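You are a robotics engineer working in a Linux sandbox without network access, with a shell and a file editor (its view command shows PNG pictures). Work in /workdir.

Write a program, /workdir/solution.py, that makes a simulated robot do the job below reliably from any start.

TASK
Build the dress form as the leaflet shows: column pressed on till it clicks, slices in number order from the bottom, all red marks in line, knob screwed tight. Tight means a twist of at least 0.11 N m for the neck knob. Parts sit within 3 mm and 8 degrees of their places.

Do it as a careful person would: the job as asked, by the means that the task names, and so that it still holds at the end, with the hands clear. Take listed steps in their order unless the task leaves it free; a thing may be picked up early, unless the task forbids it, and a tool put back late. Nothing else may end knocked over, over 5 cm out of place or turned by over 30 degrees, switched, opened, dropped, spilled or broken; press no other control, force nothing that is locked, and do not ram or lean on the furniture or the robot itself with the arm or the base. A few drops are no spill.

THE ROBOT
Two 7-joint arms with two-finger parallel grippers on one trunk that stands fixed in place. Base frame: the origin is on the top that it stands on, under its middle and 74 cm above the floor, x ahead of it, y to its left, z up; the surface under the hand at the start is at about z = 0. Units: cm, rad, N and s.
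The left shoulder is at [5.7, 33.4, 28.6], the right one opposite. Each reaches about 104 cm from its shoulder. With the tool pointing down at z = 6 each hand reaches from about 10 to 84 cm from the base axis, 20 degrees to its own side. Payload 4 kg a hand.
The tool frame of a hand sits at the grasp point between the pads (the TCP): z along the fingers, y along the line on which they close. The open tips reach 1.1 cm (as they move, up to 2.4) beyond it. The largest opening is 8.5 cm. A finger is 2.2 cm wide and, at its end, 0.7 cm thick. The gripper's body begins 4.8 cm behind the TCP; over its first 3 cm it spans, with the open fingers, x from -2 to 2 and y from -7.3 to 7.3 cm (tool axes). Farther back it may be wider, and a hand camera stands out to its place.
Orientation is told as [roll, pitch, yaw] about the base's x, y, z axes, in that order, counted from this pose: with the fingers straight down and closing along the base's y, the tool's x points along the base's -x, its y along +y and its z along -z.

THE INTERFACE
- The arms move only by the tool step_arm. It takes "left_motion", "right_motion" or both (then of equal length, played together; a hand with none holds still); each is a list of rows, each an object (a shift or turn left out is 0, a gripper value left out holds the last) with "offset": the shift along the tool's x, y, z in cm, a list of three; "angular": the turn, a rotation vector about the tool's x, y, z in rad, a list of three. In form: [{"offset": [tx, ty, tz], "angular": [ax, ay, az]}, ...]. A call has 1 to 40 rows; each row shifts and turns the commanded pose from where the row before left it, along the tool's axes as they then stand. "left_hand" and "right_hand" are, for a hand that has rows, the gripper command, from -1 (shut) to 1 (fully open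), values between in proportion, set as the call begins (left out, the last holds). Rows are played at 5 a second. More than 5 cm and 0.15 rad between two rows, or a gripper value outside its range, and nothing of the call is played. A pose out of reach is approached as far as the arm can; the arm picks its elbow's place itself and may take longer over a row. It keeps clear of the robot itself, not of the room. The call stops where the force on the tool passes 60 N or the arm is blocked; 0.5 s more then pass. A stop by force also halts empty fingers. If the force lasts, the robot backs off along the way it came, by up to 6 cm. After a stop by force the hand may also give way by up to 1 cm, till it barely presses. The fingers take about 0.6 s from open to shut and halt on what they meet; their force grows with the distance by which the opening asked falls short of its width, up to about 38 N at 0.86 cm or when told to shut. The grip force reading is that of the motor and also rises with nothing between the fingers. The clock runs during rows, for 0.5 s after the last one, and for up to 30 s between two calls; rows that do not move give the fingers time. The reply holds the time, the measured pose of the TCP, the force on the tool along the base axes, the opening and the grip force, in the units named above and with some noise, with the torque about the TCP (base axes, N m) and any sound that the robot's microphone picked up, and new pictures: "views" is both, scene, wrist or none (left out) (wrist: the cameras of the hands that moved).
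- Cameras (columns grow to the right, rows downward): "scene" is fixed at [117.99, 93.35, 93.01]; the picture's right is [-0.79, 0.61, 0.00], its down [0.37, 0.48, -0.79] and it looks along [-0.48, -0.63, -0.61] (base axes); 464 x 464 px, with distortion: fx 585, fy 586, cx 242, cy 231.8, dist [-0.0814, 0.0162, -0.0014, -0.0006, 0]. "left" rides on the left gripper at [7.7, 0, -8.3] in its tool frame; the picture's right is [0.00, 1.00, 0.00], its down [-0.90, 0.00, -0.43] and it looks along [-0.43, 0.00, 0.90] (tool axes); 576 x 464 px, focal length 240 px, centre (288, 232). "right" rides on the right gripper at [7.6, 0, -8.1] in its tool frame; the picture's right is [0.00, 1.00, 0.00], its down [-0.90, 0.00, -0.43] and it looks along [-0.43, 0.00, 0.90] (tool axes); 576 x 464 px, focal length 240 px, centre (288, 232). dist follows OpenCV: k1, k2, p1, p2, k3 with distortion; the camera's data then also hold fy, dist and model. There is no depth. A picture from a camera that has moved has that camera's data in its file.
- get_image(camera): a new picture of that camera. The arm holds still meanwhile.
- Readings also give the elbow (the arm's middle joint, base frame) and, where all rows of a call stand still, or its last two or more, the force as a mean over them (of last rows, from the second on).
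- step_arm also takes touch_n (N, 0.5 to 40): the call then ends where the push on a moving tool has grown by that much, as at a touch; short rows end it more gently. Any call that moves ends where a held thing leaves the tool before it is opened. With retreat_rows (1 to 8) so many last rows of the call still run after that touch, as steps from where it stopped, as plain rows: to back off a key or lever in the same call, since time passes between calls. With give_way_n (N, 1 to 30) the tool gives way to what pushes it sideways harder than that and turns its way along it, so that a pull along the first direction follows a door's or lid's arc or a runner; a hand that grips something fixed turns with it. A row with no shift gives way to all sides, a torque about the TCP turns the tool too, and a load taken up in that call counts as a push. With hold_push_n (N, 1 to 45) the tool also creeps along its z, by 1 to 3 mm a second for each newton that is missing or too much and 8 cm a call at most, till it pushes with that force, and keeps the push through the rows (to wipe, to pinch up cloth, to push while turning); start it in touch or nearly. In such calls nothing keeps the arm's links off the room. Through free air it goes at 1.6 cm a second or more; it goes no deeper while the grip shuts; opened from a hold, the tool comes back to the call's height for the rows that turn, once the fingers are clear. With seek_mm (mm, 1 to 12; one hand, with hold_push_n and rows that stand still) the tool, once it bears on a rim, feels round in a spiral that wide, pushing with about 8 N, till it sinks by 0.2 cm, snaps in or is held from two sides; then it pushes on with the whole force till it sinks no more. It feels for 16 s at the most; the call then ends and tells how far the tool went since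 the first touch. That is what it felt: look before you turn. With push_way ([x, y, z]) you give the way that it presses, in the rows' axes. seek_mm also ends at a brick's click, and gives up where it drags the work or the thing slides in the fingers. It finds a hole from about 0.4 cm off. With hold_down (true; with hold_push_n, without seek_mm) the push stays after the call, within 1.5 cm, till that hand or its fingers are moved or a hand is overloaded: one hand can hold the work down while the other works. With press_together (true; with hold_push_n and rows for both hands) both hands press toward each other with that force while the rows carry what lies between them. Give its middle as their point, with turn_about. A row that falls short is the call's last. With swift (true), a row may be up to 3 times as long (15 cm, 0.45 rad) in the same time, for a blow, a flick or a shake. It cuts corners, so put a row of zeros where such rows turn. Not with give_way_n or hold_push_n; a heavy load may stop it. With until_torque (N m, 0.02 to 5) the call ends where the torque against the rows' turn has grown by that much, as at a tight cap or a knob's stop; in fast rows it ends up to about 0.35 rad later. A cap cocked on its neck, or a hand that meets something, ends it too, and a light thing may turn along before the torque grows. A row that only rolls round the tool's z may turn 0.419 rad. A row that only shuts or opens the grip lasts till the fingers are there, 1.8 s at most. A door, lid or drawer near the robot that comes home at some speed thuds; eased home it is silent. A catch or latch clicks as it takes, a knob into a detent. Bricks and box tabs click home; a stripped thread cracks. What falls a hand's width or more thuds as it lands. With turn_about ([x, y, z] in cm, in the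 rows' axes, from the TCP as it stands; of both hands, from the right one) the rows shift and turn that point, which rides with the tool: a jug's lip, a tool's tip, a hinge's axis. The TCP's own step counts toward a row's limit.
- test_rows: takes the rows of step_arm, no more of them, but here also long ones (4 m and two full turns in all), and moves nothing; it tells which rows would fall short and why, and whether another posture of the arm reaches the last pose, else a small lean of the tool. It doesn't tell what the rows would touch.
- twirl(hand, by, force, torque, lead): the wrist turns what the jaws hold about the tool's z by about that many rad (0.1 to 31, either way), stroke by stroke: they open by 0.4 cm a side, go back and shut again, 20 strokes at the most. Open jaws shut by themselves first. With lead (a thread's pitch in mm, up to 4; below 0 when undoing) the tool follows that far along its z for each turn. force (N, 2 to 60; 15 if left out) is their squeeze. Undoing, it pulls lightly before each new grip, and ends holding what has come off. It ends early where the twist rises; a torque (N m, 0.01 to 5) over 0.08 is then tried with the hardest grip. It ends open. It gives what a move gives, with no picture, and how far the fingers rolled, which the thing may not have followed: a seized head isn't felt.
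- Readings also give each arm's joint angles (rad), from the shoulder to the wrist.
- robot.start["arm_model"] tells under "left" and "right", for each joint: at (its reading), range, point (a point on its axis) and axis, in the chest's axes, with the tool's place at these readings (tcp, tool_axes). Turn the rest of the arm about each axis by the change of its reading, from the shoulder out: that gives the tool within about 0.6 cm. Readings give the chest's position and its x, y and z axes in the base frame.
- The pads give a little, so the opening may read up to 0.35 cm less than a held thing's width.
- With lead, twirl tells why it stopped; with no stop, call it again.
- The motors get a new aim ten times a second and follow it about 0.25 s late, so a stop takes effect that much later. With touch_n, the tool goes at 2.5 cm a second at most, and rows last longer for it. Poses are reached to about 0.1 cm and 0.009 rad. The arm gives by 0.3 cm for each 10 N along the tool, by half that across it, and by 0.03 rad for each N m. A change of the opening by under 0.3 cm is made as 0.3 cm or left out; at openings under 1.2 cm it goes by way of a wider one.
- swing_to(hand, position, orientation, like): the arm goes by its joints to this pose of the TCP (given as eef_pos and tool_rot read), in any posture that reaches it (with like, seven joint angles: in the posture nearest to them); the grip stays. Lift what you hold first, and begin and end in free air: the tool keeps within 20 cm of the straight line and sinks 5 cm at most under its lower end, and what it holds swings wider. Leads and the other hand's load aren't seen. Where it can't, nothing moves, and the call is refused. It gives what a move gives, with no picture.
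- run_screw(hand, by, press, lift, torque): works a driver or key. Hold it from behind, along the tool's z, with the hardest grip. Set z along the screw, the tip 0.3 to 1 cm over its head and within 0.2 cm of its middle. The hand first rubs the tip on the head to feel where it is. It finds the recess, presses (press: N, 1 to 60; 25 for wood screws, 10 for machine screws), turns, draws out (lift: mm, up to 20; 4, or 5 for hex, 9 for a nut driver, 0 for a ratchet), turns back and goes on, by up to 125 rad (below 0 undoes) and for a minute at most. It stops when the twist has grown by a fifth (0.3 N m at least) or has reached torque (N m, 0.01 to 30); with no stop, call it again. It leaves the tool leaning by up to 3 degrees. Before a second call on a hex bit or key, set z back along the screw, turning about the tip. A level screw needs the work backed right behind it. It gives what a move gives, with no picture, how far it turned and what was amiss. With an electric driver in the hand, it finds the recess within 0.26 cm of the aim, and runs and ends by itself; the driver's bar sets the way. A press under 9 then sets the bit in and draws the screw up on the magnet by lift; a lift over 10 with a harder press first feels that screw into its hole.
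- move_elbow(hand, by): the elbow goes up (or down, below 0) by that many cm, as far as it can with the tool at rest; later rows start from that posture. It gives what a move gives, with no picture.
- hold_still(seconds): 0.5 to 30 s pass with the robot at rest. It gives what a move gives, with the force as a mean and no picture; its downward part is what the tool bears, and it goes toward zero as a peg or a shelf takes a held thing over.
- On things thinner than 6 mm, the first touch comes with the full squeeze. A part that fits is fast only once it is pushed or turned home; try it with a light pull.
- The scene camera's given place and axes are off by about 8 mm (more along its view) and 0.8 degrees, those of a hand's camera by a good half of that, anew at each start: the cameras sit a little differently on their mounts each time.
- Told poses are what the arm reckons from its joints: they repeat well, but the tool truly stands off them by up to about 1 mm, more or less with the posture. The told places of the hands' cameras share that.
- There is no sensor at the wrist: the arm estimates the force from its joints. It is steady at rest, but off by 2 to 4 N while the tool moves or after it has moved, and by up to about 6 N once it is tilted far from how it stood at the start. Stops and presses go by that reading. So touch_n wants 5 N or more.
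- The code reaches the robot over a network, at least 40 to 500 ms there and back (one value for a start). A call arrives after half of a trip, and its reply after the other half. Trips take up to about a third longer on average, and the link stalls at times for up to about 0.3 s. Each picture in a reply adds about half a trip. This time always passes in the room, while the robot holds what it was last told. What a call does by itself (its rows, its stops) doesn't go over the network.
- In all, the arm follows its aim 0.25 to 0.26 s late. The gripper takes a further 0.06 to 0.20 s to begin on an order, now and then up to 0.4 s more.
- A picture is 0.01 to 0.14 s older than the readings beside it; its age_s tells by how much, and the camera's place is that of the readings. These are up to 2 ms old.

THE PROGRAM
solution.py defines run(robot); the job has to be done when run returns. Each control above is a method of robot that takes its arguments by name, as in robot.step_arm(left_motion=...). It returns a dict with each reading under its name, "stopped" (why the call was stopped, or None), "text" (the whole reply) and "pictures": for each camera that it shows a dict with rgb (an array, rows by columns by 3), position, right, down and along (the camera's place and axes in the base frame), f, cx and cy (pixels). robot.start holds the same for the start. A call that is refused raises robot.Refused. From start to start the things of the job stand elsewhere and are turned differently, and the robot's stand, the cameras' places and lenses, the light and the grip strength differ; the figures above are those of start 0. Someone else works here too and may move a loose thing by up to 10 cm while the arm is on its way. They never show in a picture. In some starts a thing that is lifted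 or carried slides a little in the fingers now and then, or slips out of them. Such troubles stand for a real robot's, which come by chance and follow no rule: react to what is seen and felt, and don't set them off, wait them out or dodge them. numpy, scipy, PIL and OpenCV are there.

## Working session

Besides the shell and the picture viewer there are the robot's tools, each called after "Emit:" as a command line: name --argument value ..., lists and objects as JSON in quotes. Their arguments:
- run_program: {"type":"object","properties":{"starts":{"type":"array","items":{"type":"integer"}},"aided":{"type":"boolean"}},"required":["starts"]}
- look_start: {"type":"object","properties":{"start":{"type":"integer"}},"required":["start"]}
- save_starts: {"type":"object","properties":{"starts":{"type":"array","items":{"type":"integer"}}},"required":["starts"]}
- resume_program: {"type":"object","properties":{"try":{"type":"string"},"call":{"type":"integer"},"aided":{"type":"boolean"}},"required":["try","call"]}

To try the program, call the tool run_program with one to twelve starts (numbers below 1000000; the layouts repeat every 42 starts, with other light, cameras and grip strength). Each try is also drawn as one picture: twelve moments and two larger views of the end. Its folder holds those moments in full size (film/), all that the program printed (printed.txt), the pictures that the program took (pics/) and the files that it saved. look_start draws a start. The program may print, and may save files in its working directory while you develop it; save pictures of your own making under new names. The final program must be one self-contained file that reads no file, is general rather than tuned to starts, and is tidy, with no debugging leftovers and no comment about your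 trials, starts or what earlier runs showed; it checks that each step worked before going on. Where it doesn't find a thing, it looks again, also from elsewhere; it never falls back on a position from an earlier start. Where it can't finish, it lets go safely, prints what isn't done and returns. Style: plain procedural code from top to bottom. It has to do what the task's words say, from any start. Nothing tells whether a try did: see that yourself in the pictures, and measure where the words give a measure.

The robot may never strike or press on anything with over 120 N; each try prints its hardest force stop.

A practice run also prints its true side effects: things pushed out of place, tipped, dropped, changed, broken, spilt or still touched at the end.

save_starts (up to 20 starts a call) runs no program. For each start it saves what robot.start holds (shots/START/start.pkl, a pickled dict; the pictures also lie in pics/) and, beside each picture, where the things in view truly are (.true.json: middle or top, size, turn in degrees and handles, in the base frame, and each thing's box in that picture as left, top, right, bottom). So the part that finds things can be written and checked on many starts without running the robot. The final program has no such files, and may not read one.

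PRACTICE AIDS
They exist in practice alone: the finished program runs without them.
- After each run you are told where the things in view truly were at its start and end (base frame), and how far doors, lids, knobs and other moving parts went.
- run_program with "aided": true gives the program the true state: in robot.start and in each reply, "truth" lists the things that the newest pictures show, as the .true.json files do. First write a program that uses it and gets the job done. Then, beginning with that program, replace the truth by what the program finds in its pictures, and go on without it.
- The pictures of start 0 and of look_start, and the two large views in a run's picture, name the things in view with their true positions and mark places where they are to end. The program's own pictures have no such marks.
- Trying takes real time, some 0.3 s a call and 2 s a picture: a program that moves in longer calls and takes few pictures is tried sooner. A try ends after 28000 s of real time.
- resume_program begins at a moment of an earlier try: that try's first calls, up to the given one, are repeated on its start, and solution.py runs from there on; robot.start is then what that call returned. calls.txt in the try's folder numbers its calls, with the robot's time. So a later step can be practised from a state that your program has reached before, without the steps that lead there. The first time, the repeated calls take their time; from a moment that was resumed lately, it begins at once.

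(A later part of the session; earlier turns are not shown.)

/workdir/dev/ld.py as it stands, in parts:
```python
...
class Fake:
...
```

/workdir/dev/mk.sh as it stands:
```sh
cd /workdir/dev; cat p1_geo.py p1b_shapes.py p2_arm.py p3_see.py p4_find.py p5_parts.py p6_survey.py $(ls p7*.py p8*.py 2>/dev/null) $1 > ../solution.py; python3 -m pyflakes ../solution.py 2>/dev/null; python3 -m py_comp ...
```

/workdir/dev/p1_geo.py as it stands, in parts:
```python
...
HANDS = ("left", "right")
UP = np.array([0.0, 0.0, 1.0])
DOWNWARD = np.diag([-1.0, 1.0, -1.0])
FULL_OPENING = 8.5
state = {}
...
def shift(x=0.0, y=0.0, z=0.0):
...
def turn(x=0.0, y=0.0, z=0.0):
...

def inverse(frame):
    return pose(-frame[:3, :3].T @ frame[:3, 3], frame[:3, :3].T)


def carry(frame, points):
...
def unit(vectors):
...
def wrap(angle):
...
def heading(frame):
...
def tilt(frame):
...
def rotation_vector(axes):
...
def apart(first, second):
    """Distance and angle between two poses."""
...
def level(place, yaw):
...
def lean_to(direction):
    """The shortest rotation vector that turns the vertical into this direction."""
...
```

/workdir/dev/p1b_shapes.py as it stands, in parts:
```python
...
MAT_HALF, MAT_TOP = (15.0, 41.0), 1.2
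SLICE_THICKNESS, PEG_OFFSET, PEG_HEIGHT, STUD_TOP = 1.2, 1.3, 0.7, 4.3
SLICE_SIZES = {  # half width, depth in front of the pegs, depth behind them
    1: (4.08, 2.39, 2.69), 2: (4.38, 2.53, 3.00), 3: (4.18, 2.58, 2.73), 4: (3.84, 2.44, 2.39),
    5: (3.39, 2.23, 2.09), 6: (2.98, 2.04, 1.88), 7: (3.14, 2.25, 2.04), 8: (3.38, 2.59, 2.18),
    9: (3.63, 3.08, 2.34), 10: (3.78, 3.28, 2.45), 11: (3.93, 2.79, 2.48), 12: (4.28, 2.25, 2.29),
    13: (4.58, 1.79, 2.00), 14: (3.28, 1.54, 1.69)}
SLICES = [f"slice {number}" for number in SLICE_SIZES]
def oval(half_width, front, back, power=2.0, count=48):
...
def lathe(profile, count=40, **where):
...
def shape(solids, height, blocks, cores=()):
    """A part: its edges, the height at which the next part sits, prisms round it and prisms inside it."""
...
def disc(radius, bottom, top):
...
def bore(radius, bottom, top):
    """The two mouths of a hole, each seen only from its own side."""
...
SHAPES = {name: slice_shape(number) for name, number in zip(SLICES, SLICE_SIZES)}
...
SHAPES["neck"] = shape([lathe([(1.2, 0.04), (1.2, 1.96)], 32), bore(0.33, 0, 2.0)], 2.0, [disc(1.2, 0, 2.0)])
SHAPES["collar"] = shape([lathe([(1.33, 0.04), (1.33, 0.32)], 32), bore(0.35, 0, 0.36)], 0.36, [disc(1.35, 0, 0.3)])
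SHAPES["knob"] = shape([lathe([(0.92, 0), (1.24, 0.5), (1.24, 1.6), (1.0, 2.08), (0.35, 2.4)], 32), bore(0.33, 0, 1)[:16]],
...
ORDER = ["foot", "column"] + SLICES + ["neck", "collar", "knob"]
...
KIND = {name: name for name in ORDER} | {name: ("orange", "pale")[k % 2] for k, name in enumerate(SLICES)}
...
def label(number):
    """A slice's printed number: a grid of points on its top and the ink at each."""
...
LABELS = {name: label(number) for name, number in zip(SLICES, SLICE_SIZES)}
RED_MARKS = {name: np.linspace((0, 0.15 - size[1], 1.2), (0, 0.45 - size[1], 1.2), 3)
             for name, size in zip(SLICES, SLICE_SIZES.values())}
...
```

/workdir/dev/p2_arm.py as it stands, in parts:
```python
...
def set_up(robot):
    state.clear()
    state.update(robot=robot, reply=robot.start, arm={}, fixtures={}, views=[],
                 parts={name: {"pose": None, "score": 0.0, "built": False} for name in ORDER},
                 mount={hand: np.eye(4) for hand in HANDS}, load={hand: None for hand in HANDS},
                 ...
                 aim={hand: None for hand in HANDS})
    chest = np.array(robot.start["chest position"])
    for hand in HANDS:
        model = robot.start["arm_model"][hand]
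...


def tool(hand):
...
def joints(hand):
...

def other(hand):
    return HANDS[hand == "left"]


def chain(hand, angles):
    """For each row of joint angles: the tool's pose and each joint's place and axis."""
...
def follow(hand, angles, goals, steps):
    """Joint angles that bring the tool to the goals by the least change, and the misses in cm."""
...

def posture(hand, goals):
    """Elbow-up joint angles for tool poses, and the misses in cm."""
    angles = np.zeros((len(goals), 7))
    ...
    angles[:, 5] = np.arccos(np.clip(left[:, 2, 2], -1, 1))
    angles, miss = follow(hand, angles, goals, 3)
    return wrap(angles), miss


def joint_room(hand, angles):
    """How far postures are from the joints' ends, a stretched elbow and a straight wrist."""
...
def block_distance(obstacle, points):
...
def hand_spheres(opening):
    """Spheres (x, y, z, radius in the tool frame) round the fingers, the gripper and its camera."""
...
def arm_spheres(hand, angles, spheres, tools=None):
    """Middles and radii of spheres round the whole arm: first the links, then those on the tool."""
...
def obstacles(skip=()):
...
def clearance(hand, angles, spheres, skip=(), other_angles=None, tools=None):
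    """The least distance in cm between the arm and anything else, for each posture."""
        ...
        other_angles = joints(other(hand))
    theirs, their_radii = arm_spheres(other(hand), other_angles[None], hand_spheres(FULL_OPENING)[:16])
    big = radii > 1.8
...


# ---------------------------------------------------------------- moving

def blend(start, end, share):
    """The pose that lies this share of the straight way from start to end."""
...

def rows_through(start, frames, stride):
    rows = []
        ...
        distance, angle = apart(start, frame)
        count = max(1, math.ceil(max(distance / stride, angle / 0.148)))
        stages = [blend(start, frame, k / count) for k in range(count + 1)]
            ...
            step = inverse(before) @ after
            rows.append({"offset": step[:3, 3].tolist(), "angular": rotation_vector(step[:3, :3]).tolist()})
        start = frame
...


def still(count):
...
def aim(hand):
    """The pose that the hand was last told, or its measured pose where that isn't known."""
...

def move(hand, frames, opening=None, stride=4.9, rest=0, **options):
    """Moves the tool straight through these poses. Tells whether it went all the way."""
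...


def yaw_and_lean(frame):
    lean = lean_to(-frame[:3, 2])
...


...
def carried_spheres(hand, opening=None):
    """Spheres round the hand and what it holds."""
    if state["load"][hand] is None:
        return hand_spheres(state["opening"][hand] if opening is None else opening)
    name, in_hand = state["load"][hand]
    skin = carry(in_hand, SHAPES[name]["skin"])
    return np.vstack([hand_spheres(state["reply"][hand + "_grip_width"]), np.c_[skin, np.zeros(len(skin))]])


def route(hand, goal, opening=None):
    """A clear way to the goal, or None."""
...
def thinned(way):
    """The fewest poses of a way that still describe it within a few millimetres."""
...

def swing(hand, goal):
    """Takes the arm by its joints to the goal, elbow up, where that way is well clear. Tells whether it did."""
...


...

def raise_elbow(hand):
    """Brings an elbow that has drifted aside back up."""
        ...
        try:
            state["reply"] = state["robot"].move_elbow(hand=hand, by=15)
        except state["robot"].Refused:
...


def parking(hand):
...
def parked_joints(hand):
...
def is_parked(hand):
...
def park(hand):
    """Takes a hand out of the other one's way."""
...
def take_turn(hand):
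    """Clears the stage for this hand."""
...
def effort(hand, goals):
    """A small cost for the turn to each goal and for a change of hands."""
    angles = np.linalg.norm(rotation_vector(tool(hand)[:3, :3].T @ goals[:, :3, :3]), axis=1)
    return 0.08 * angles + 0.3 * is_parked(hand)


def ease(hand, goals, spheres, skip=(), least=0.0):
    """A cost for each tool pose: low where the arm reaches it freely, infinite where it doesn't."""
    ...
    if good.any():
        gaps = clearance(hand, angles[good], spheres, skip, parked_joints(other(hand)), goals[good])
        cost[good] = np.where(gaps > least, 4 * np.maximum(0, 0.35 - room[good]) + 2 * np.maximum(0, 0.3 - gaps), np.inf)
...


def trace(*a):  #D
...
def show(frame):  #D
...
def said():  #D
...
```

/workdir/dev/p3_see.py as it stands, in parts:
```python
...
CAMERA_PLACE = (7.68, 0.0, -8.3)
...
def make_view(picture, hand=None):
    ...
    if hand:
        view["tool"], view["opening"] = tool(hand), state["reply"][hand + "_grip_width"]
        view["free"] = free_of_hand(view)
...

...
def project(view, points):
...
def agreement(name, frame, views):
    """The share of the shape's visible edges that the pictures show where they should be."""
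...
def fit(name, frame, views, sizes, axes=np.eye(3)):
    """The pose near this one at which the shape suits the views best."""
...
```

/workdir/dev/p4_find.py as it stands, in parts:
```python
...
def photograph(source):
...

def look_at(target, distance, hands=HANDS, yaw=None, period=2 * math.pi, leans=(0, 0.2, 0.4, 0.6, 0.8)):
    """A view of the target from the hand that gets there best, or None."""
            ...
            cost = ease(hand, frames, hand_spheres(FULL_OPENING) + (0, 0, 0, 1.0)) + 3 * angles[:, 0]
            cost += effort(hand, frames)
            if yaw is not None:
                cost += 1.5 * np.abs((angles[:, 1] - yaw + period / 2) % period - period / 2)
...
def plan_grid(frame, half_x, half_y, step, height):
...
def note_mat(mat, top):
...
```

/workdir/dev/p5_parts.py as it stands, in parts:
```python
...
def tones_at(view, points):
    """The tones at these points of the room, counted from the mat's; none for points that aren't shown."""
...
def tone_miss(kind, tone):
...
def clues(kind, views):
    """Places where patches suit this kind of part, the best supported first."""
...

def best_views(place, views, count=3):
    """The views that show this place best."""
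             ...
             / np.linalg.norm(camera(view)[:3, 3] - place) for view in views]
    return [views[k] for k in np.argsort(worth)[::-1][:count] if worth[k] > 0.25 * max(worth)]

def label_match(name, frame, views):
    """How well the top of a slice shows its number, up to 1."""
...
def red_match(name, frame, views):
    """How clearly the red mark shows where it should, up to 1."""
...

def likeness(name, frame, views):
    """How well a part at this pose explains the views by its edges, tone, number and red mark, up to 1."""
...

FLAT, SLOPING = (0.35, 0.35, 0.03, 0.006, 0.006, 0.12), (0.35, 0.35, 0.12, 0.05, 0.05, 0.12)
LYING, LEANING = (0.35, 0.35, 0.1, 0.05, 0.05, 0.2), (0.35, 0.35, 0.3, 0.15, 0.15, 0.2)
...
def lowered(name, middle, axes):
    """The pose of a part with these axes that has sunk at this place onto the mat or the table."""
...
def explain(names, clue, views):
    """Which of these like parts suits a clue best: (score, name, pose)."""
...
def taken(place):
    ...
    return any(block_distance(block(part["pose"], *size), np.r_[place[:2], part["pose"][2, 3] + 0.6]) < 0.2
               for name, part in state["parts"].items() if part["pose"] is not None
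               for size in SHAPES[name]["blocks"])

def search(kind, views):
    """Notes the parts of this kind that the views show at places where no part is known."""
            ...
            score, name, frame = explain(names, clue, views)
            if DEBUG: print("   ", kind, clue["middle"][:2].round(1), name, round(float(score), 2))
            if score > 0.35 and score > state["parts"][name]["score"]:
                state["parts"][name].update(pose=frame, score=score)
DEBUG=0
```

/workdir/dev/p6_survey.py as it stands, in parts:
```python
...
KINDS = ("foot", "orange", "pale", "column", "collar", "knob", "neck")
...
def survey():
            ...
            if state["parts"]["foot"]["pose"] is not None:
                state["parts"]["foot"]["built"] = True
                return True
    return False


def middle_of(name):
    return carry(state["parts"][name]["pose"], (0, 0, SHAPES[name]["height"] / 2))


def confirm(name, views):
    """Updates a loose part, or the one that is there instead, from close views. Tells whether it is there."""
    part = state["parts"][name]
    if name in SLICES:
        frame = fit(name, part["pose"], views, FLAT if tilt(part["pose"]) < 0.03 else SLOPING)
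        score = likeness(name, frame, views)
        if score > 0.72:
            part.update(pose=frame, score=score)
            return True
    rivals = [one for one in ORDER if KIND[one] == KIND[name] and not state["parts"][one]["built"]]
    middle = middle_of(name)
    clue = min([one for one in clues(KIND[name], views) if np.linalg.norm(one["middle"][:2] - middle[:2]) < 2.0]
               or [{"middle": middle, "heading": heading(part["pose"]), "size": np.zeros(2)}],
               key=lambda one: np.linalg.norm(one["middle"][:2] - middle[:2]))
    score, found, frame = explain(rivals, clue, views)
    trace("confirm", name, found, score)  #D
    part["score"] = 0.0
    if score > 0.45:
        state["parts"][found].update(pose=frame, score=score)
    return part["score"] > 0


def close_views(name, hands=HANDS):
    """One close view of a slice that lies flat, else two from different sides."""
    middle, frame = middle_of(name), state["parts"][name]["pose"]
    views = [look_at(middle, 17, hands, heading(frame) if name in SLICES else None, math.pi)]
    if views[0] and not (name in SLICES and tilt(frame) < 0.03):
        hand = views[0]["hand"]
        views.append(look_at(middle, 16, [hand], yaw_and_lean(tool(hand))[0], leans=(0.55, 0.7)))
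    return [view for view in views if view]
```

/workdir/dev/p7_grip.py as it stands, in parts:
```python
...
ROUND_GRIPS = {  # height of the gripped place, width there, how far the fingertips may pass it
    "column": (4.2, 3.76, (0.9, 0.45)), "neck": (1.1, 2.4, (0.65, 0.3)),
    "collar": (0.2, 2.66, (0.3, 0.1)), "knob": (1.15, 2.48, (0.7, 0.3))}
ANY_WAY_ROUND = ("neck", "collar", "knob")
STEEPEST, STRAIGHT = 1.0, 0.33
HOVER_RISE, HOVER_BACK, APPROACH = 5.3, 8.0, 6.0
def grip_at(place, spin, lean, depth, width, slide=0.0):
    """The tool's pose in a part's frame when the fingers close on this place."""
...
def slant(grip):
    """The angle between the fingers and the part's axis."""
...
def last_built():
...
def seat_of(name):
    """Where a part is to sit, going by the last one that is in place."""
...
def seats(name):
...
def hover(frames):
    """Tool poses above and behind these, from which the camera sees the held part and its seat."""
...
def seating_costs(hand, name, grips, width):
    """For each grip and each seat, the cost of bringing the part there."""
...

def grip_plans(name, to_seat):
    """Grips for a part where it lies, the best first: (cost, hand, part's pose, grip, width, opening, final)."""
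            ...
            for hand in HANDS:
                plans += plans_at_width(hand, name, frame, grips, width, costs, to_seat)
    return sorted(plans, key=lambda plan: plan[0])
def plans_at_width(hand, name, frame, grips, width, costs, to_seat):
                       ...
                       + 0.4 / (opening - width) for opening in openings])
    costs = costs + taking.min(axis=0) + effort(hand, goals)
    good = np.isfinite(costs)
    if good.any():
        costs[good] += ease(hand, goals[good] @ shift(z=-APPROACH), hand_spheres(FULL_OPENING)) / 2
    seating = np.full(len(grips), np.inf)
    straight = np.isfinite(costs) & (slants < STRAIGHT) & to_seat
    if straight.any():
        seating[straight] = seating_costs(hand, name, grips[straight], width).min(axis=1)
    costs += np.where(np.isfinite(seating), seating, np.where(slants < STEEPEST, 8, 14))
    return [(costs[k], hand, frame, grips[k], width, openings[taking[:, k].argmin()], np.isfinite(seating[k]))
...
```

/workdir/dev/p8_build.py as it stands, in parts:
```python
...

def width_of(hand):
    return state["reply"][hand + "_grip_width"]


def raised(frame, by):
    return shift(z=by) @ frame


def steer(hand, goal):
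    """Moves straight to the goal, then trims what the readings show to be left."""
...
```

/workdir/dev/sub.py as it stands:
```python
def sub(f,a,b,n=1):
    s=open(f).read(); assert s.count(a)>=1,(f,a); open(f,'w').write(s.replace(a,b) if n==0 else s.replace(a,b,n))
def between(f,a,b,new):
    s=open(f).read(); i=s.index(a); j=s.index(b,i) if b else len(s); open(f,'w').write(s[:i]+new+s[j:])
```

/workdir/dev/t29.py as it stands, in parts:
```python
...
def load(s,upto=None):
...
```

```bash
cd /workdir/dev; mkdir -p old1; cp p*.py old1/; cat > ed1.py <<'EOF'
from sub import *
# shapes
sub('p1b_shapes.py','''shape([lathe([(1.33, 0.04), (1.33, 0.32)], 32), bore(0.35, 0, 0.36)], 0.36, [disc(1.35, 0, 0.3)])''',
 '''shape([lathe([(1.33, 0.02), (1.33, 0.3)], 32), bore(0.35, 0, 0.32)], 0.3, [disc(1.35, 0, 0.3)])''')
# arm
sub('p2_arm.py','''fixtures={}, views=[],''','''fixtures={}, heard="", bracing=None, failed=[],''')
sub('p2_arm.py','''    chest = np.array(robot.start["chest position"])
''','''    state["views"] = []  #D
    chest = np.array(robot.start["chest position"])
''')
sub('p2_arm.py','''def other(hand):''','''def width_of(hand):
    return state["reply"][hand + "_grip_width"]


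def holds(hand):
    return state["load"][hand] is not None


def other(hand):''')
sub('p2_arm.py','''def posture(hand, goals):
    """Elbow-up joint angles for tool poses, and the misses in cm."""''','''def posture(hand, goals, swivel=None):
    """Joint angles for tool poses, with the elbow up or swivelled aside, and the misses in cm."""''')
sub('p2_arm.py','''    angles, miss = follow(hand, angles, goals, 3)
    return wrap(angles), miss''','''    angles, miss = follow(hand, angles, goals, 3)
    for _ in range(0 if swivel is None else 6):
        angles[:, 2] += swivel / 6
        angles, miss = follow(hand, angles, goals, 2)
    return wrap(angles), miss''')
between('p2_arm.py','    theirs, their_radii = arm_spheres(other','# ---------------------------------------------------------------- moving','''    theirs, their_radii = arm_spheres(other(hand), other_angles[None], hand_spheres(FULL_OPENING))
    big, their_big = radii > 1.8, their_radii > 2
    between = (np.linalg.norm(middles[:, big, None] - theirs[0, their_big], axis=3)
               - radii[big, None] - their_radii[their_big] - 1.0)
    return np.minimum(least, np.minimum(shoulder.min(axis=1), between.min(axis=(1, 2))))


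''')
sub('p2_arm.py','def rows_through(start, frames, stride):','def rows_through(start, frames, stride, twist):')
sub('p2_arm.py','angle / 0.148','angle / twist')
sub('p2_arm.py','''            rows.append({"offset": step[:3, 3].tolist(), "angular": rotation_vector(step[:3, :3]).tolist()})''',
'''            rows.append({"offset": step[:3, 3].round(6).tolist(),
                         "angular": rotation_vector(step[:3, :3]).round(7).tolist()})''')
between('p2_arm.py','def move(hand','def yaw_and_lean','''def take_reply(hand, reply):
    """Notes the readings, the sounds and a part that has left the fingers. Tells whether the move ran to its end."""
    state["reply"] = reply
    state["heard"] += reply["text"].partition("heard:")[2]
    if "heard:" in reply["text"]: trace("   heard", reply["text"].partition("heard:")[2].splitlines()[0])  #D
    if holds(hand) and reply[hand + "_grip_width"] < 0.3:
        name, in_hand = state["load"][hand]
        frame, seat = tool(hand) @ in_hand, seat_of(name)
        trace("   LOST", name, show(frame), said())  #D
        height = seat[2, 3] + 0.4 if np.linalg.norm((frame - seat)[:2, 3]) < 2.5 else MAT_TOP
        state["parts"][name].update(pose=raised(frame, height - frame[2, 3]), score=0.0)
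        state["load"][hand] = None
        return False
    return not reply["stopped"]


def move(hand, frames, opening=None, stride=4.9, twist=0.148, rest=0, **options):
    """Moves the tool straight through these poses. Tells whether it went all the way."""
    rows = rows_through(aim(hand), frames, stride, twist) + still(rest)
    if opening is not None:
        state["opening"][hand] = opening
        options[hand + "_hand"] = float(np.clip(2 * opening / FULL_OPENING - 1, -1, 1))
    goal, state["aim"][hand] = frames[-1] if frames else aim(hand), None
    for first in range(0, len(rows), 40):
        if not take_reply(hand, state["robot"].step_arm(**{hand + "_motion": rows[first:first + 40]}, **options)):
            if "touch_n" not in options and "until_torque" not in options: trace("   stopped", said()[:300])  #D
            return False
    if "hold_push_n" not in options:
        state["aim"][hand] = goal
    return True


''')
sub('p2_arm.py','''hand_spheres(state["reply"][hand + "_grip_width"])''','hand_spheres(width_of(hand))')
sub('p2_arm.py','''    if state["load"][hand] is None:
        return hand_spheres(''','''    if not holds(hand):
        return hand_spheres(''')
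between('p2_arm.py','def swing(hand','def raise_elbow','''def swing(hand, goal, swivel=None):
    """Takes the arm by its joints to the goal, where that way is well clear. Tells whether it did."""
    angles, miss = posture(hand, goal[None], swivel)
    track = np.linspace(joints(hand), angles[0], 40)
    if miss[0] > 0.15 or joint_room(hand, angles)[0] < 0.05 or clearance(hand, track, carried_spheres(hand)).min() < 2.5:
        return False
    orientation = Rotation.from_matrix(goal[:3, :3] @ DOWNWARD).as_euler("xyz")
    try:
        reply = state["robot"].swing_to(hand=hand, position=goal[:3, 3].tolist(),
                                        orientation=orientation.tolist(), like=angles[0].tolist())
    except state["robot"].Refused as refusal:  #D
        trace("swing refused", refusal)  #D
        return False  #D
    except state["robot"].Refused:
        return False
    state["aim"][hand] = None
    return take_reply(hand, reply)


def glide(hand, goal, opening=None, rest=0):
    """Brings the tool to the goal along a clear way. Tells whether it got there."""
    way = route(hand, goal, opening)
    if way is None or not move(hand, thinned(way), opening, rest=rest):
        return False
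    distance, angle = apart(tool(hand), goal)
    if not (distance < 1.0 and angle < 0.05): trace("glide missed", hand, distance, angle, joints(hand), said()[:300])  #D
    return distance < 1.0 and angle < 0.05


def travel(hand, goal, opening=None, rest=0):
    """Like glide, but where that fails it rises, swings over the goal and comes down there."""
    loaded = holds(hand)
    if glide(hand, goal, opening, rest):
        return True
    trace("no glide", hand, joints(hand), goal[:3, 3].round(1))  #D
    for height in (22, 34):
        if holds(hand) == loaded and tool(hand)[2, 3] < height:
            glide(hand, raised(tool(hand), height - tool(hand)[2, 3]))
        if holds(hand) == loaded and swing(hand, raised(goal, max(0, height - goal[2, 3]))):
            return glide(hand, goal, opening, rest)
    return False


''')
sub('p2_arm.py','''            state["reply"] = state["robot"].move_elbow(hand=hand, by=15)''','''            take_reply(hand, state["robot"].move_elbow(hand=hand, by=15))''')
sub('p2_arm.py','0.08 * angles + 0.3 * is_parked(hand)','0.08 * angles + 0.6 * is_parked(hand)')
sub('p2_arm.py','''        gaps = clearance(hand, angles[good], spheres, skip, parked_joints(other(hand)), goals[good])''',
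'''        theirs = joints(other(hand)) if state["bracing"] else parked_joints(other(hand))
        gaps = clearance(hand, angles[good], spheres, skip, theirs, goals[good])''')
sub('p1_geo.py','''def inverse(frame):''','''def raised(frame, by):
    return shift(z=by) @ frame


def inverse(frame):''')
# seeing
sub('p3_see.py','''tool(hand), state["reply"][hand + "_grip_width"]''','tool(hand), width_of(hand)')
sub('p4_find.py','''def look_at(target''','''def behind_stack(frames, target):
    """For each tool pose, whether the stack stands between its camera and the target."""
    if not state["parts"]["column"]["built"] or target[2] > 4:
        return np.zeros(len(frames), bool)
    top = state["parts"][last_built()]["pose"][:3, 3]
    sight = np.linspace(target, (frames @ shift(*CAMERA_PLACE))[:, :3, 3], 15)
    return ((np.linalg.norm(sight[..., :2] - top[:2], axis=2) < 6) & (sight[..., 2] < top[2] + 2)).any(axis=0)


def look_at(target''')
sub('p4_find.py','''        if state["load"][hand] is None:
''','''        if not holds(hand):
''')
sub('p4_find.py','''            cost += effort(hand, frames)
''','''            cost += effort(hand, frames) + 3 * behind_stack(frames, target)
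''')
between('p5_parts.py','def likeness','FLAT, SLOPING','''def match(name, frame, views):
    """How well a part at this pose explains the views by its edges, number and red mark, up to 1."""
    score = agreement(name, frame, views)
    if name in LABELS:
        return 0.45 * score + 0.45 * label_match(name, frame, views) + 0.1 * red_match(name, frame, views)
    if name in RED_MARKS and tilt(frame) < 0.6:
        return 0.8 * score + 0.2 * red_match(name, frame, views)
    return score


def likeness(name, frame, views):
    """The match, less a penalty where the tone isn't the part's."""
    skin = SHAPES[name]["skin"]
    inner = carry(frame, skin.mean(axis=0) + 0.65 * (skin - skin.mean(axis=0)))
    seen = np.vstack([tones_at(view, inner) for view in views])
    if len(seen) < 10:
        return 0.0
    miss = tone_miss(KIND[name], np.median(seen, axis=0)) * (0.35 if name == "collar" else 1)
    return match(name, frame, views) - float(np.clip(3 * (miss - 0.08), 0, 0.5))


def refit(name, frame, views, near, far, axes=np.eye(3)):
    """The fit close to this pose, or one farther off where that is clearly better, and its match."""
    best = fit(name, frame, views, near, axes)
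    score = match(name, best, views)
    if score < 0.85:
        rival = fit(name, fit(name, frame, views, far, axes), views, np.divide(far, 3), axes)
        if match(name, rival, views) > score + 0.08:
            trace("   far fit", name, score, match(name, rival, views), apart(best, rival))  #D
            return rival, match(name, rival, views)
    return best, score


''')
sub('p5_parts.py','''for name, part in state["parts"].items() if part["pose"] is not None
''','''for name, part in state["parts"].items() if part["score"] > 0
''')
sub('p5_parts.py','''def best_views(place, views, count=3):''','''def best_views(place, views, least=0.0):''')
sub('p5_parts.py','''np.argsort(worth)[::-1][:count] if worth[k] > 0.25 * max(worth)]''','''np.argsort(worth)[::-1][:3] if worth[k] > max(least, 0.25 * max(worth))]''')
sub('p5_parts.py','''            if DEBUG: print("   ", kind, clue["middle"][:2].round(1), name, round(float(score), 2))
''','''            if DEBUG: print("   ", kind, clue["middle"][:2].round(1), name, round(float(score), 2))  #D
''')
sub('p5_parts.py','DEBUG=0','DEBUG=0  #D')
EOF
python3 ed1.py; grep -n "best_views(" *.py | grep -v "^t" | head
```

```text
ed1.py:188:sub('p5_parts.py','''def best_views(place, views, count=3):''','''def best_views(place, views, least=0.0):''')
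p5_parts.py:101:def best_views(place, views, least=0.0):
p5_parts.py:229:    best, views = (0.0, None, None), best_views(clue["middle"], views)
```

```bash
cd /workdir/dev; cat > ed2.py <<'EOF'
from sub import *
between('p6_survey.py','def middle_of',None,'''def middle_of(name):
    return carry(state["parts"][name]["pose"], (0, 0, SHAPES[name]["height"] / 2))


def loose_parts():
    return [name for name, part in state["parts"].items() if part["pose"] is not None and not part["built"]]


def confirm(name, views):
    """Updates a loose part, or the one that is there instead, from close views. Tells whether it is there."""
    part, middle = state["parts"][name], middle_of(name)
    on_stack = np.linalg.norm((middle - state["axis"][:3, 3])[:2]) < 3 and name != "foot"
    if views and (name in SLICES or on_stack):
        frame = fit(name, part["pose"], views, LEANING if on_stack else FLAT if tilt(part["pose"]) < 0.03 else SLOPING)
        score = likeness(name, frame, views)
        if score > (0.45 if on_stack else 0.72):
            part.update(pose=frame, score=score)
            return True
    rivals = [one for one in ORDER if KIND[one] == KIND[name] and not state["parts"][one]["built"]]
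    clue = min([one for one in clues(KIND[name], views) if np.linalg.norm(one["middle"][:2] - middle[:2]) < 2.0]
               or [{"middle": middle, "heading": heading(part["pose"]), "size": np.zeros(2)}],
               key=lambda one: np.linalg.norm(one["middle"][:2] - middle[:2]))
    score, found, frame = explain(rivals, clue, views)
    trace("confirm", name, found, score, show(frame) if found else "")  #D
    part["score"] = 0.0
    if score > 0.45:
        state["parts"][found].update(pose=frame, score=score)
    return part["score"] > 0


def close_views(name):
    """One close view of a slice that lies flat, else two from different sides."""
    middle, frame = middle_of(name), state["parts"][name]["pose"]
    views = [look_at(middle, 17, HANDS, heading(frame) if name in SLICES else None, math.pi)]
    if views[0] and not (name in SLICES and tilt(frame) < 0.03 and state["parts"][name]["score"] > 0):
        hand = views[0]["hand"]
        views.append(look_at(middle, 16, [hand], yaw_and_lean(tool(hand))[0], leans=(0.55, 0.7)))
    return [view for view in views if view]


def hide_stack(view):
    """Takes the pixels that the stack covers out of a view."""
    for name in ORDER[1:]:
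        if state["parts"][name]["built"]:
            pixels = project(view, carry(state["parts"][name]["pose"], SHAPES[name]["skin"] * (1.1, 1.1, 1)))
            cv2.fillConvexPoly(view["free"], cv2.convexHull(np.clip(pixels, -3000, 3000).astype(np.int32)), 0)
    return view


def look_again(targets, distance):
    """Looks at these places, checks the loose parts that show there and seeks those that are missing."""
    views = [hide_stack(view) for view in (look_at(target, distance) for target in targets) if view]
    for name in loose_parts() if views else ():
        part, shown = state["parts"][name], best_views(middle_of(name), views, 0.016)
        if shown and part["score"] > 0:
            frame, _ = refit(name, part["pose"], shown, (0.1, 0.1, 0.02, 0.005, 0.005, 0.03), SLOPING)
            score = likeness(name, frame, shown)
            part.update({"pose": frame, "score": score} if score > 0.45 else {"score": 0.0})
    for kind in KINDS if views else ():
        search(kind, views)
    trace("looked again", len(views), [(n, round(float(p["score"]), 2)) for n, p in state["parts"].items() if p["score"] < 0.62 and not p["built"]])  #D


def round_about(name):
    """Three places on the table about a part's last place."""
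    return np.c_[middle_of(name)[:2] + oval(5, 5, 5, count=3), np.full(3, 2.0)]


def sweep(across, along):
    """Places in rows across the mat, from its left end to its right."""
    return [carry(state["mat"], (x, y, 2)) for k, y in enumerate(along) for x in across[::(-1) ** k]]


def find(name):
    """Looks at a part closely; if it isn't there, round that place, then over the mat, then beyond it."""
    part = state["parts"][name]
    searches = [(sweep((-6, 8), (36, 13, -13, -36)), 32), (sweep((-12, 3, 20), (52, 32, 11, -11, -32, -52)), 26)]
    if part["pose"] is not None:
        if confirm(name, close_views(name)):
            return True
        searches.insert(0, (round_about(name), 26))
    for targets, distance in searches:
        look_again(targets, distance)
        if part["score"] > 0 and confirm(name, close_views(name)):
            return True
    return False
''')
sub('p6_survey.py','''                state["parts"]["foot"]["built"] = True
                return True
    return False
''','''                note_foot()
                return True
    return False


def note_foot():
    foot = state["parts"]["foot"]
    foot.update(pose=level((*foot["pose"][:2, 3], MAT_TOP * (foot["pose"][2, 3] > 0.6)), heading(foot["pose"])), built=True)
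    state["axis"] = foot["pose"]
''')
sub('p7_grip.py','def grip_plans(name, to_seat):','def grip_plans(name):')
sub('p7_grip.py','grips, width, costs, to_seat)','grips, width, costs)',0)
sub('p7_grip.py','''    costs = costs + taking.min(axis=0) + effort(hand, goals)
''','''    costs = costs + taking.min(axis=0) + effort(hand, goals)
    for failed in state["failed"]:
        costs += [3 * (apart(failed, goal)[0] < 1 and apart(failed, goal)[1] < 0.25) for goal in goals]
''')
sub('p7_grip.py','''    straight = np.isfinite(costs) & (slants < STRAIGHT) & to_seat
''','''    straight = np.isfinite(costs) & (slants < STRAIGHT)
    if name == "knob":
        straight &= (slants < 0.1) & (state["braces"][other(hand)] is not None or not any(state["braces"].values()))
''')
sub('p2_arm.py','heard="", bracing=None, failed=[],','heard="", failed=[],\n                 bracing=None, braces={hand: None for hand in HANDS},')
sub('p2_arm.py','big, their_big = radii > 1.8, their_radii > 2','big, their_big = (radii > 1.8) | bool(state["bracing"]), their_radii > 2')
EOF
python3 ed2.py
cat > p8_build.py <<'EOF'


# ---------------------------------------------------------------- taking and putting down

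IN_HAND, SLID = (0.15, 0.05, 0.1, 0.02, 0.02, 0.03), (0.5, 0.05, 0.5, 0.03, 0.22, 0.06)
ON_STACK, ASKEW = (0.13, 0.13, 0.03, 0.004, 0.004, 0.03), (0.4, 0.4, 0.35, 0.1, 0.1, 0.12)


def close_on(hand, goal, width, opening):
    """Goes in with open fingers and shuts them. Tells whether they have this width between them; if not, backs out."""
    move(hand, [goal @ shift(z=-3)], opening, rest=1)
    move(hand, [goal], stride=0.5, touch_n=8)
    if apart(tool(hand), goal)[0] < 0.27:
        move(hand, [], 0.0, rest=3)
        trace("   shut", width_of(hand), width, state["reply"][hand + "_grip_force"], (tool(hand) - goal)[:3, 3] * 10, state["reply"][hand + "_ft_force"])  #D
        if max(0.35, width - 0.5) < width_of(hand) < width + 0.25:
            return True
        move(hand, [aim(hand) @ shift(z=-0.8)], opening, stride=0.2)
    trace("   close_on failed", (tool(hand) - goal)[:3, 3] * 10, said()[:200])  #D
    move(hand, [goal @ shift(z=-APPROACH)], stride=2)
    return False


def pick(name, plan):
    """Takes a part as planned and lifts it. Tells whether the hand holds it."""
    _, hand, frame, grip, width, opening, _ = plan
    take_turn(hand)
    if travel(hand, frame @ grip @ shift(z=-APPROACH), FULL_OPENING, rest=2):
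        views = [photograph(hand)]
        seen = fit(name, frame, views, (0.2, 0.2, 0.03, 0.01, 0.01, 0.05))
        trace("pick", name, hand, show(seen), apart(seen, frame)[0], likeness(name, seen, views), "slant", slant(grip), "open", opening - width, "cost", plan[0])  #D
        if likeness(name, seen, views) > 0.4 and apart(seen, frame)[0] < 0.6:
            state["parts"][name]["pose"] = seen
            if close_on(hand, seen @ grip, width, opening):
                state["load"][hand] = (name, inverse(tool(hand)) @ seen)
                state["parts"][name].update(pose=None, score=0.0)
                if move(hand, [raised(aim(hand), by) for by in (0.7, 1.7, 3.5, 7)]) or holds(hand):
                    return True
            else:
                look_again(round_about(name)[:2], 22)
    state["failed"].append(frame @ grip)
    return False


def look_in_hand(hand, views):
    """Notes how the part sits in the fingers. Tells whether the views show it."""
    name, in_hand = state["load"][hand]
    frame, score = refit(name, tool(hand) @ in_hand, views, IN_HAND, SLID, tool(hand)[:3, :3])
    change = inverse(tool(hand)) @ frame @ inverse(in_hand)  #D
    trace("   in hand", (inverse(tool(hand)) @ frame - in_hand)[:3, 3] * 10, rotation_vector(change[:3, :3]) * 1000, score)  #D
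    if score > 0.35:
        state["load"][hand] = (name, inverse(tool(hand)) @ frame)
    return score > 0.35


def let_go(hand):
    """Opens the fingers a little and draws them off the part."""
    name, in_hand = state["load"][hand]
    state["parts"][name].update(pose=tool(hand) @ in_hand, score=0.5)
    state["load"][hand] = None
    move(hand, [], min(FULL_OPENING, width_of(hand) + 1.3), rest=3)
    move(hand, [aim(hand) @ shift(z=-by) for by in (0.7, 1.7, 3.2, 5)])


def resting_axes(name, in_hand):
    """How the held part can be put down: upright if the wrist allows, else on its side."""
    back = -inverse(in_hand)[:3, 2]
    if slant(inverse(in_hand)) < STEEPEST + 0.1:
        return np.eye(4)
    slope = 0.1 if name == "column" else 0.0
    return turn(*-lean_to(unit(back * (1, 1, 0)) * math.cos(slope) + UP * math.sin(slope)))


def free_spots(name):
    """Places on the mat with room round them, and a cost for each."""
    spots = plan_grid(state["mat"], MAT_HALF[0] - 5, MAT_HALF[1] - 11, 2.0, MAT_TOP).reshape(-1, 3)
    others = obstacles([name] + list(state["fixtures"]))
    room = np.min([block_distance(one, spots + 0.6 * UP) for one in others], axis=0) - SHAPES[name]["blocks"][0][0]
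    from_foot = np.linalg.norm(spots - state["axis"][:3, 3], axis=1)
    cost = np.maximum(0, 3 - room) + 0.25 * np.maximum(0, 16 - from_foot) + 0.05 * np.linalg.norm(spots[:, :2] - (50, 0), axis=1)
    chosen = np.argsort(cost + 50 * (room < 0.5))[:40]
    return spots[chosen], cost[chosen] + 50 * (room[chosen] < 0.5)


def places_to_put(hand):
    """Poses in which the held part can be put down and taken again well, the best first."""
    name, in_hand = state["load"][hand]
    axes, (spots, spot_costs) = resting_axes(name, in_hand), free_spots(name)
    options = []
    for yaw in np.arange(12) * math.pi / 6:
        frames = np.array([lowered(name, spot, turn(z=yaw) @ axes) for spot in spots])
        goals = frames @ inverse(in_hand)
        costs = spot_costs + ease(hand, goals, hand_spheres(width_of(hand) + 1.3), least=-0.1) + effort(hand, goals)
        if np.isfinite(costs.min()):
            state["parts"][name]["pose"] = frames[np.argmin(costs)]
            options.append((costs.min() + min([plan[0] for plan in grip_plans(name)] + [30]), frames[np.argmin(costs)]))
            state["parts"][name]["pose"] = None
    return [frame for _, frame in sorted(options, key=lambda option: option[0])]


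def put_down(hand):
    """Sets the held part on a free place of the mat. Tells whether it did."""
    frames = places_to_put(hand)[:6]
    for frame in frames:
        if holds(hand) and travel(hand, raised(frame @ inverse(state["load"][hand][1]), 5), rest=2):
            look_in_hand(hand, [photograph(hand)])
            goal = frame @ inverse(state["load"][hand][1])
            move(hand, [raised(goal, 2.2)])
            move(hand, [raised(goal, -0.15)], stride=0.3, touch_n=6)
            trace("put down", show(frame), bool(state["reply"]["stopped"]), (tool(hand) - goal)[:3, 3] * 10, state["reply"][hand + "_ft_force"])  #D
            if holds(hand) and ((tool(hand) - goal)[2, 3] < 0.7 or frame is frames[-1]):
                let_go(hand)
                return True
            move(hand, [raised(goal, 5)])
    return False


def make_room(name):
    """Moves the nearest loose neighbour of a part aside. Tells whether it did."""
    gaps = {one: np.linalg.norm(middle_of(one) - middle_of(name)) for one in loose_parts() if one != name}
    for neighbour in sorted(gaps, key=gaps.get)[:4]:
        plans = grip_plans(neighbour) if gaps[neighbour] < 16 and confirm(neighbour, close_views(neighbour)) else []
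        trace("make room", name, neighbour, len(plans))  #D
        if plans and pick(neighbour, plans[0]):
            return put_down(plans[0][1])
    return False


# ---------------------------------------------------------------- mounting

ENGAGEMENT = {"column": 1.4, "neck": 3.1, "collar": 1.1, "knob": 0.8}
OFFSETS = ((0, 0), (0, 0), (0.12, 0), (-0.12, 0), (0, 0.12), (0, -0.12))


def look_at_stack(views):
    """Notes where the top of the stack is. Tells whether the views show it."""
    below = last_built()
    part = state["parts"][below]
    frame, score = refit(below, part["pose"], views, ON_STACK, (0.5, 0.5, 0.03, 0.004, 0.004, 0.12))
    trace("   stack", below, show(frame), (frame - part["pose"])[:3, 3] * 10, score, "off axis", (frame - state["axis"])[:2, 3] * 10)  #D
    if score > 0.35:
        part["pose"] = level((*frame[:2, 3], part["pose"][2, 3]), heading(frame))
        if below in ORDER[:3]:
            seen = raised(part["pose"], (state["axis"] - part["pose"])[2, 3])
            state["axis"] = blend(state["axis"], seen, 0.4 if apart(state["axis"], seen)[0] < 0.3 else 1)
    elif below == "foot":
        part.update(score=0.0, built=False)
    return score > 0.35


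def line_up(hand, spin):
    """Brings the held part over the stack and looks at both. Tells the tool's pose that seats it, or None."""
    name, in_hand = state["load"][hand]
    if not travel(hand, hover(seat_of(name) @ turn(z=spin) @ inverse(in_hand)), rest=2):
        return None
    views = [photograph(hand)]
    if not (look_in_hand(hand, views) and look_at_stack(views)):
        return None
    goal = seat_of(name) @ turn(z=spin) @ inverse(state["load"][hand][1])
    fingers = hand_spheres(width_of(hand))
    return goal if np.isfinite(ease(hand, goal[None], fingers, [name], -0.25)[0]) else None


def straightening(name):
    """The small shift and turn that take up a slice's play toward the foot's axis and mark."""
    seat = seat_of(name)
    way = np.clip((state["axis"] - seat)[:2, 3], -0.1, 0.1)
    by = np.clip(wrap(heading(state["axis"]) - heading(seat)), -0.02, 0.02)
    return shift(*way) @ seat @ turn(z=by) @ inverse(seat) if name in SLICES[1:] else np.eye(4)


def lower_on(hand, goal):
    """Lowers the held part till it bears. Tells how far the tool stays above the goal."""
    name = state["load"][hand][0]
    depth = ENGAGEMENT.get(name, PEG_HEIGHT)
    above = raised(goal, depth + 0.35)
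    move(hand, [raised(above, 1.5), above], rest=1)
    miss = (above - tool(hand))[:3, 3] * (1, 1, 0)
    if np.linalg.norm(miss) > 0.05:
        move(hand, [shift(*0.7 * miss) @ aim(hand)], rest=1)
    start = aim(hand)
    trace("   steer", miss * 10, (tool(hand) - above)[:3, 3] * 10)  #D
    if holds(hand):
        move(hand, [raised(start, -0.35 - 0.6 * depth), straightening(name) @ raised(start, -depth - 0.45)],
             stride=0.2, touch_n=8)
    trace("   down", (tool(hand) - goal)[:3, 3] * 10, bool(state["reply"]["stopped"]), state["reply"][hand + "_ft_force"])  #D
    if holds(hand) and name != "knob" and (tool(hand) - goal)[2, 3] > 0.3:
        move(hand, [], rest=10, hold_push_n=10, seek_mm=3)
        trace("   seek", (tool(hand) - goal)[:3, 3] * 10, state["reply"][hand + "_ft_force"], said()[:200])  #D
    return (tool(hand) - goal)[2, 3]


def clicked():
    return "snap" in state["heard"] or "click" in state["heard"]


def press_column(hand):
    """Presses on the column's head with shut fingertips between its pegs, harder and harder till it clicks."""
    head = seat_of("column") @ shift(z=SHAPES["column"]["height"])
    goals = np.array([head @ grip_at((0, 0, 0), side * math.pi / 2, 0, 0, 0) for side in (-1, 1)])
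    goal = goals[np.argmin(ease(hand, goals, hand_spheres(0), ["column"]) + effort(hand, goals))]
    if travel(hand, raised(goal, 3), 0.0, rest=3):
        move(hand, [raised(goal, PEG_HEIGHT + 0.6)], rest=1)
        move(hand, [raised(goal, -0.3)], stride=0.3, touch_n=8)
        trace("   touch", (tool(hand) - goal)[:3, 3] * 10, state["reply"][hand + "_ft_force"])  #D
        for push in (20, 32, 45):
            if not clicked():
                move(hand, [], rest=12, hold_push_n=push)
                trace("   press", push, (tool(hand) - goal)[:3, 3] * 10, state["reply"][hand + "_ft_force"])  #D
        move(hand, [raised(tool(hand), 3)], stride=1)


def check_seat(hand, name, seat, goal):
    """Looks at a part that was let go on the stack and notes whether it sits there."""
    if not travel(hand, hover(goal), FULL_OPENING, rest=2):
        look_at(seat[:3, 3], 17, [hand])
    frame, score = refit(name, seat, [photograph(hand)], ON_STACK, ASKEW)
    off = (frame - seat)[:3, 3]
    turned = name not in ANY_WAY_ROUND and abs(wrap(heading(frame) - heading(seat))) > 0.12
    sits = score > 0.35 and np.linalg.norm(off[:2]) < 0.35 and off[2] < 0.25 and tilt(frame) < 0.07 and not turned
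    trace("   placed" if sits else "   NOT PLACED", show(frame), off * 10, score)  #D
    if sits:
        frame = level((*frame[:2, 3], seat[2, 3]), heading(frame))
    state["parts"][name].update(pose=frame, score=score, built=sits and (name != "column" or clicked()))
    return state["parts"][name]["built"]


def mount(hand):
    """Sets the held part on the stack. Tells whether it sits there."""
    name, in_hand = state["load"][hand]
    costs = seating_costs(hand, name, inverse(in_hand)[None], width_of(hand))[0]
    spin = np.argmin(costs + effort(hand, seats(name) @ inverse(in_hand))) * math.pi / 4
    for offset in OFFSETS:
        goal = line_up(hand, spin) if holds(hand) else None
        if goal is None:
            break
        if lower_on(hand, shift(*offset) @ goal) < (0.6 if name == "column" else 0.3) and holds(hand):
            seat = seat_of(name) @ turn(z=spin)
            let_go(hand)
            if name == "column" and not clicked():
                press_column(hand)
            return check_seat(hand, name, seat, goal)
        move(hand, [raised(aim(hand), 3)], stride=1)
    return False
EOF
cat > p9_knob.py <<'EOF'


# ---------------------------------------------------------------- screwing the knob on

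KNOB_GRIP = grip_at((0, 0, ROUND_GRIPS["knob"][0]), 0, 0, 0.7, ROUND_GRIPS["knob"][1])
ROLLS = np.linspace(-2.8, 2.8, 15)
PITCH, BRACE_RISE = 0.1, 12.0


def turning_postures(hand):
    """The arm's joint angles with the fingers on the seated knob, for each roll of the wrist."""
    angles = np.repeat(posture(hand, (seat_of("knob") @ KNOB_GRIP)[None])[0], len(ROLLS), axis=0)
    angles[:, 6] = ROLLS
    return angles


def bracing_plan(hand):
    """How this hand can hold the top slice from the side while the other turns the knob, or None.

    Tells the tool's pose, the width held, the elbow's swivel and the rolls that are free for the other hand.
    """
    half_width, front, back = SLICE_SIZES[len(SLICES)]
    options = np.array([(quarter, lean, swivel) for quarter in range(4) for swivel in (0, -0.8, 0.8, -1.6, 1.6)
                        for lean in (1.57, 1.42, 1.27, -1.57, -1.42, -1.27)])
    widths = np.where(options[:, 0] % 2, 2 * half_width, front + back)
    goals = np.array([state["parts"][SLICES[-1]]["pose"] @ shift(0, (back - front) / 2 * (1 - quarter % 2), 0.25)
                      @ turn(z=quarter * math.pi / 2) @ shift(-0.8 * np.sign(lean))
                      @ grip_at((0, 0, 0), 0, lean, 0, width, 1.1 * np.sign(lean))
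                      for (quarter, lean, _), width in zip(options, widths)])
    skip, spheres = ORDER[-6:], hand_spheres(FULL_OPENING)
    costs = 0.8 * (options[:, 0] % 2) + 0.1 * np.abs(options[:, 2])
    for stage in (raised(goals @ shift(z=-APPROACH), BRACE_RISE), goals @ shift(z=-APPROACH), goals):
        angles, miss = posture(hand, stage, options[:, 2])
        room = joint_room(hand, angles)
        gaps = clearance(hand, angles, spheres, skip, parked_joints(other(hand)), stage)
        costs += np.where((miss < 0.15) & (room > 0.08) & (gaps > 0.5), 3 * np.maximum(0, 0.35 - room), np.inf)
    free = np.array([clearance(hand, angles, spheres, skip, theirs, goals) for theirs in turning_postures(other(hand))]) > 0.5
    plans = []
    for k in np.flatnonzero(np.isfinite(costs) & free.any(axis=0)):
        runs = ndimage.label(free[:, k])[0]
        rolls = np.flatnonzero(runs == 1 + np.argmax(np.bincount(runs)[1:]))
        if len(rolls) > 4:
            plans.append((costs[k] + 15 / len(rolls), (goals[k], widths[k], options[k, 2], rolls)))
    trace("bracing plan", hand, [(round(float(c), 2), p[1], p[2], p[3][[0, -1]], round(slant(p[0]), 2), round(p[0][2, 0], 1)) for c, p in sorted(plans, key=lambda plan: plan[0])[:1]])  #D
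    return min(plans, key=lambda plan: plan[0])[1] if plans else None


def brace(hand):
    """Takes hold of the top slice from the side, so that the slices don't turn with the knob. Tells whether it did."""
    goal, width, swivel, _ = state["braces"][hand]
    before = goal @ shift(z=-APPROACH)
    park(other(hand))
    park(hand)
    if not any(swing(hand, raised(before @ shift(z=-back), BRACE_RISE + more), swivel)
               for more in (0, 6) for back in (0, 6)):
        return False
    move(hand, [raised(before, BRACE_RISE), before], FULL_OPENING, stride=3, rest=1)
    trace("brace", hand, joints(hand), apart(tool(hand), before))  #D
    if apart(tool(hand), before)[0] < 0.5 and close_on(hand, goal, width, min(FULL_OPENING, width + 2)):
        state["bracing"] = hand
        return True
    move(hand, [raised(aim(hand), BRACE_RISE)])
    return False


def unbrace():
    """Lets go of the top slice and takes that hand away."""
    hand, state["bracing"] = state["bracing"], None
    if hand:
        move(hand, [], min(FULL_OPENING, width_of(hand) + 2), rest=4)
        back = aim(hand) @ shift(z=-APPROACH - 1)
        move(hand, [back, raised(back, BRACE_RISE)], stride=2)
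        park(hand)


def roll(hand, by, twist=0.41, **options):
    """Rolls the tool about its own axis. Tells whether it went all the way."""
    steps = np.linspace(0, by, 1 + math.ceil(abs(by) / twist))[1:]
    return move(hand, [aim(hand) @ turn(z=step) for step in steps], twist=0.418, **options)


def twist_on(hand):
    """The twist in N m that the hand bears against a clockwise turn."""
    return state["reply"][hand + "_torque"][2]
EOF
sed -i 's/p7\*.py p8\*.py/p7*.py p8*.py p9*.py/' mk.sh
cat > t34.py <<'EOF'
exec(open('/workdir/dev/ld.py').read())
for s in map(int,sys.argv[1:]):
    f=f'/tmp/sv{s}.pkl'
    start,st=pickle.load(open(f,'rb')); set_up(Fake(start)); state.update(st); note_mat(st['mat'],MAT_TOP); note_foot()
    for n in ORDER[1:-1]:
        p=state['parts'][n]; p['pose']=seat_of(n); p['built']=True
    t=time.time()
    print(s, end=' ')
    for hand in HANDS:
        P=bracing_plan(hand)
        if P:
            before=P[0]@shift(z=-APPROACH)
            for pk in parking(hand)[:7]:
              a0=posture(hand,pk[None])[0][0]; out=[]
              for more in (0,6):
                for back in (0,6):
                    a,m=posture(hand,raised(before@shift(z=-back),BRACE_RISE+more)[None],P[2])
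                    out.append(clearance(hand,np.linspace(a0,a[0],40),hand_spheres(8.5),(),parked_joints(other(hand))).min().round(1))
              print(max(out),end=' ')
            print()
    a=turning_postures('left'); fr,_,sp=chain('left',a)
    print(time.time()-t, sp[0,6]@fr[0,:3,2])
EOF
OMP_NUM_THREADS=1 python3 t34.py 0 1 2 4 5 9 15
```

```text
0    0.0 bracing plan left [(1.0, np.float64(3.23), np.float64(0.0), array([ 0, 14]), 1.42, np.float64(-1.0))]
9.0 9.0 9.0 9.0 9.0 9.0 9.0 
   0.0 bracing plan right [(1.0, np.float64(3.23), np.float64(0.0), array([ 0, 14]), 1.57, np.float64(-1.0))]
9.0 9.0 9.0 9.0 9.0 9.0 9.0 
1.5387585163116455 1.0000011249980143
1    0.0 bracing plan left [(1.96, np.float64(6.56), np.float64(-1.6), array([ 0, 14]), 1.57, np.float64(-1.0))]
9.0 9.0 9.0 9.0 9.0 9.0 9.0 
   0.0 bracing plan right [(1.0, np.float64(3.23), np.float64(0.0), array([ 0, 14]), 1.27, np.float64(-1.0))]
1.3 1.3 1.3 1.3 1.3 1.3 1.3 
1.6048939228057861 1.000000099998978
2    0.0 bracing plan left [(1.88, np.float64(6.56), np.float64(0.8), array([ 0, 14]), 1.27, np.float64(-1.0))]
7.4 7.4 7.4 7.4 7.4 7.4 7.4 
   0.0 bracing plan right [(1.74, np.float64(3.23), np.float64(-1.6), array([ 0, 14]), 1.27, np.float64(-1.0))]
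5.6 5.6 5.6 5.6 5.6 5.6 5.6 
1.5958020687103271 1.0000001849989377
4    0.0 bracing plan left [(1.93, np.float64(6.56), np.float64(0.8), array([ 0, 14]), 1.27, np.float64(-1.0))]
5.9 5.9 5.9 5.9 5.9 6.1 5.9 
   0.0 bracing plan right [(1.16, np.float64(3.23), np.float64(1.6), array([ 0, 14]), 1.42, np.float64(-1.0))]
0.6 0.6 0.6 1.3 0.9 1.0 1.3 
1.598496913909912 1.0000015699977256
5    0.0 bracing plan left [(1.0, np.float64(3.23), np.float64(0.0), array([ 0, 14]), 1.57, np.float64(1.0))]
9.0 9.0 9.0 9.0 9.0 9.0 9.0 
   0.0 bracing plan right [(1.0, np.float64(3.23), np.float64(0.0), array([ 0, 14]), 1.57, np.float64(-1.0))]
9.0 9.0 9.0 9.0 9.0 9.0 9.0 
1.5596790313720703 1.0000005199983755
9    0.0 bracing plan left [(1.9, np.float64(6.56), np.float64(0.8), array([ 0, 14]), 1.27, np.float64(-1.0))]
7.2 7.2 7.2 7.2 7.2 7.2 7.2 
   0.0 bracing plan right [(1.88, np.float64(3.23), np.float64(-1.6), array([ 0, 14]), 1.27, np.float64(-1.0))]
7.8 7.8 7.8 7.8 7.8 7.8 7.8 
1.5850558280944824 1.0000026649953888
15    0.0 bracing plan left [(1.0, np.float64(3.23), np.float64(0.0), array([ 0, 14]), 1.57, np.float64(1.0))]
9.0 9.0 9.0 9.0 9.0 9.0 9.0 
   0.0 bracing plan right [(1.0, np.float64(3.23), np.float64(0.0), array([ 0, 14]), 1.57, np.float64(-1.0))]
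9.0 9.0 9.0 9.0 9.0 9.0 9.0 
1.5838637351989746 1.0000003699986304
```

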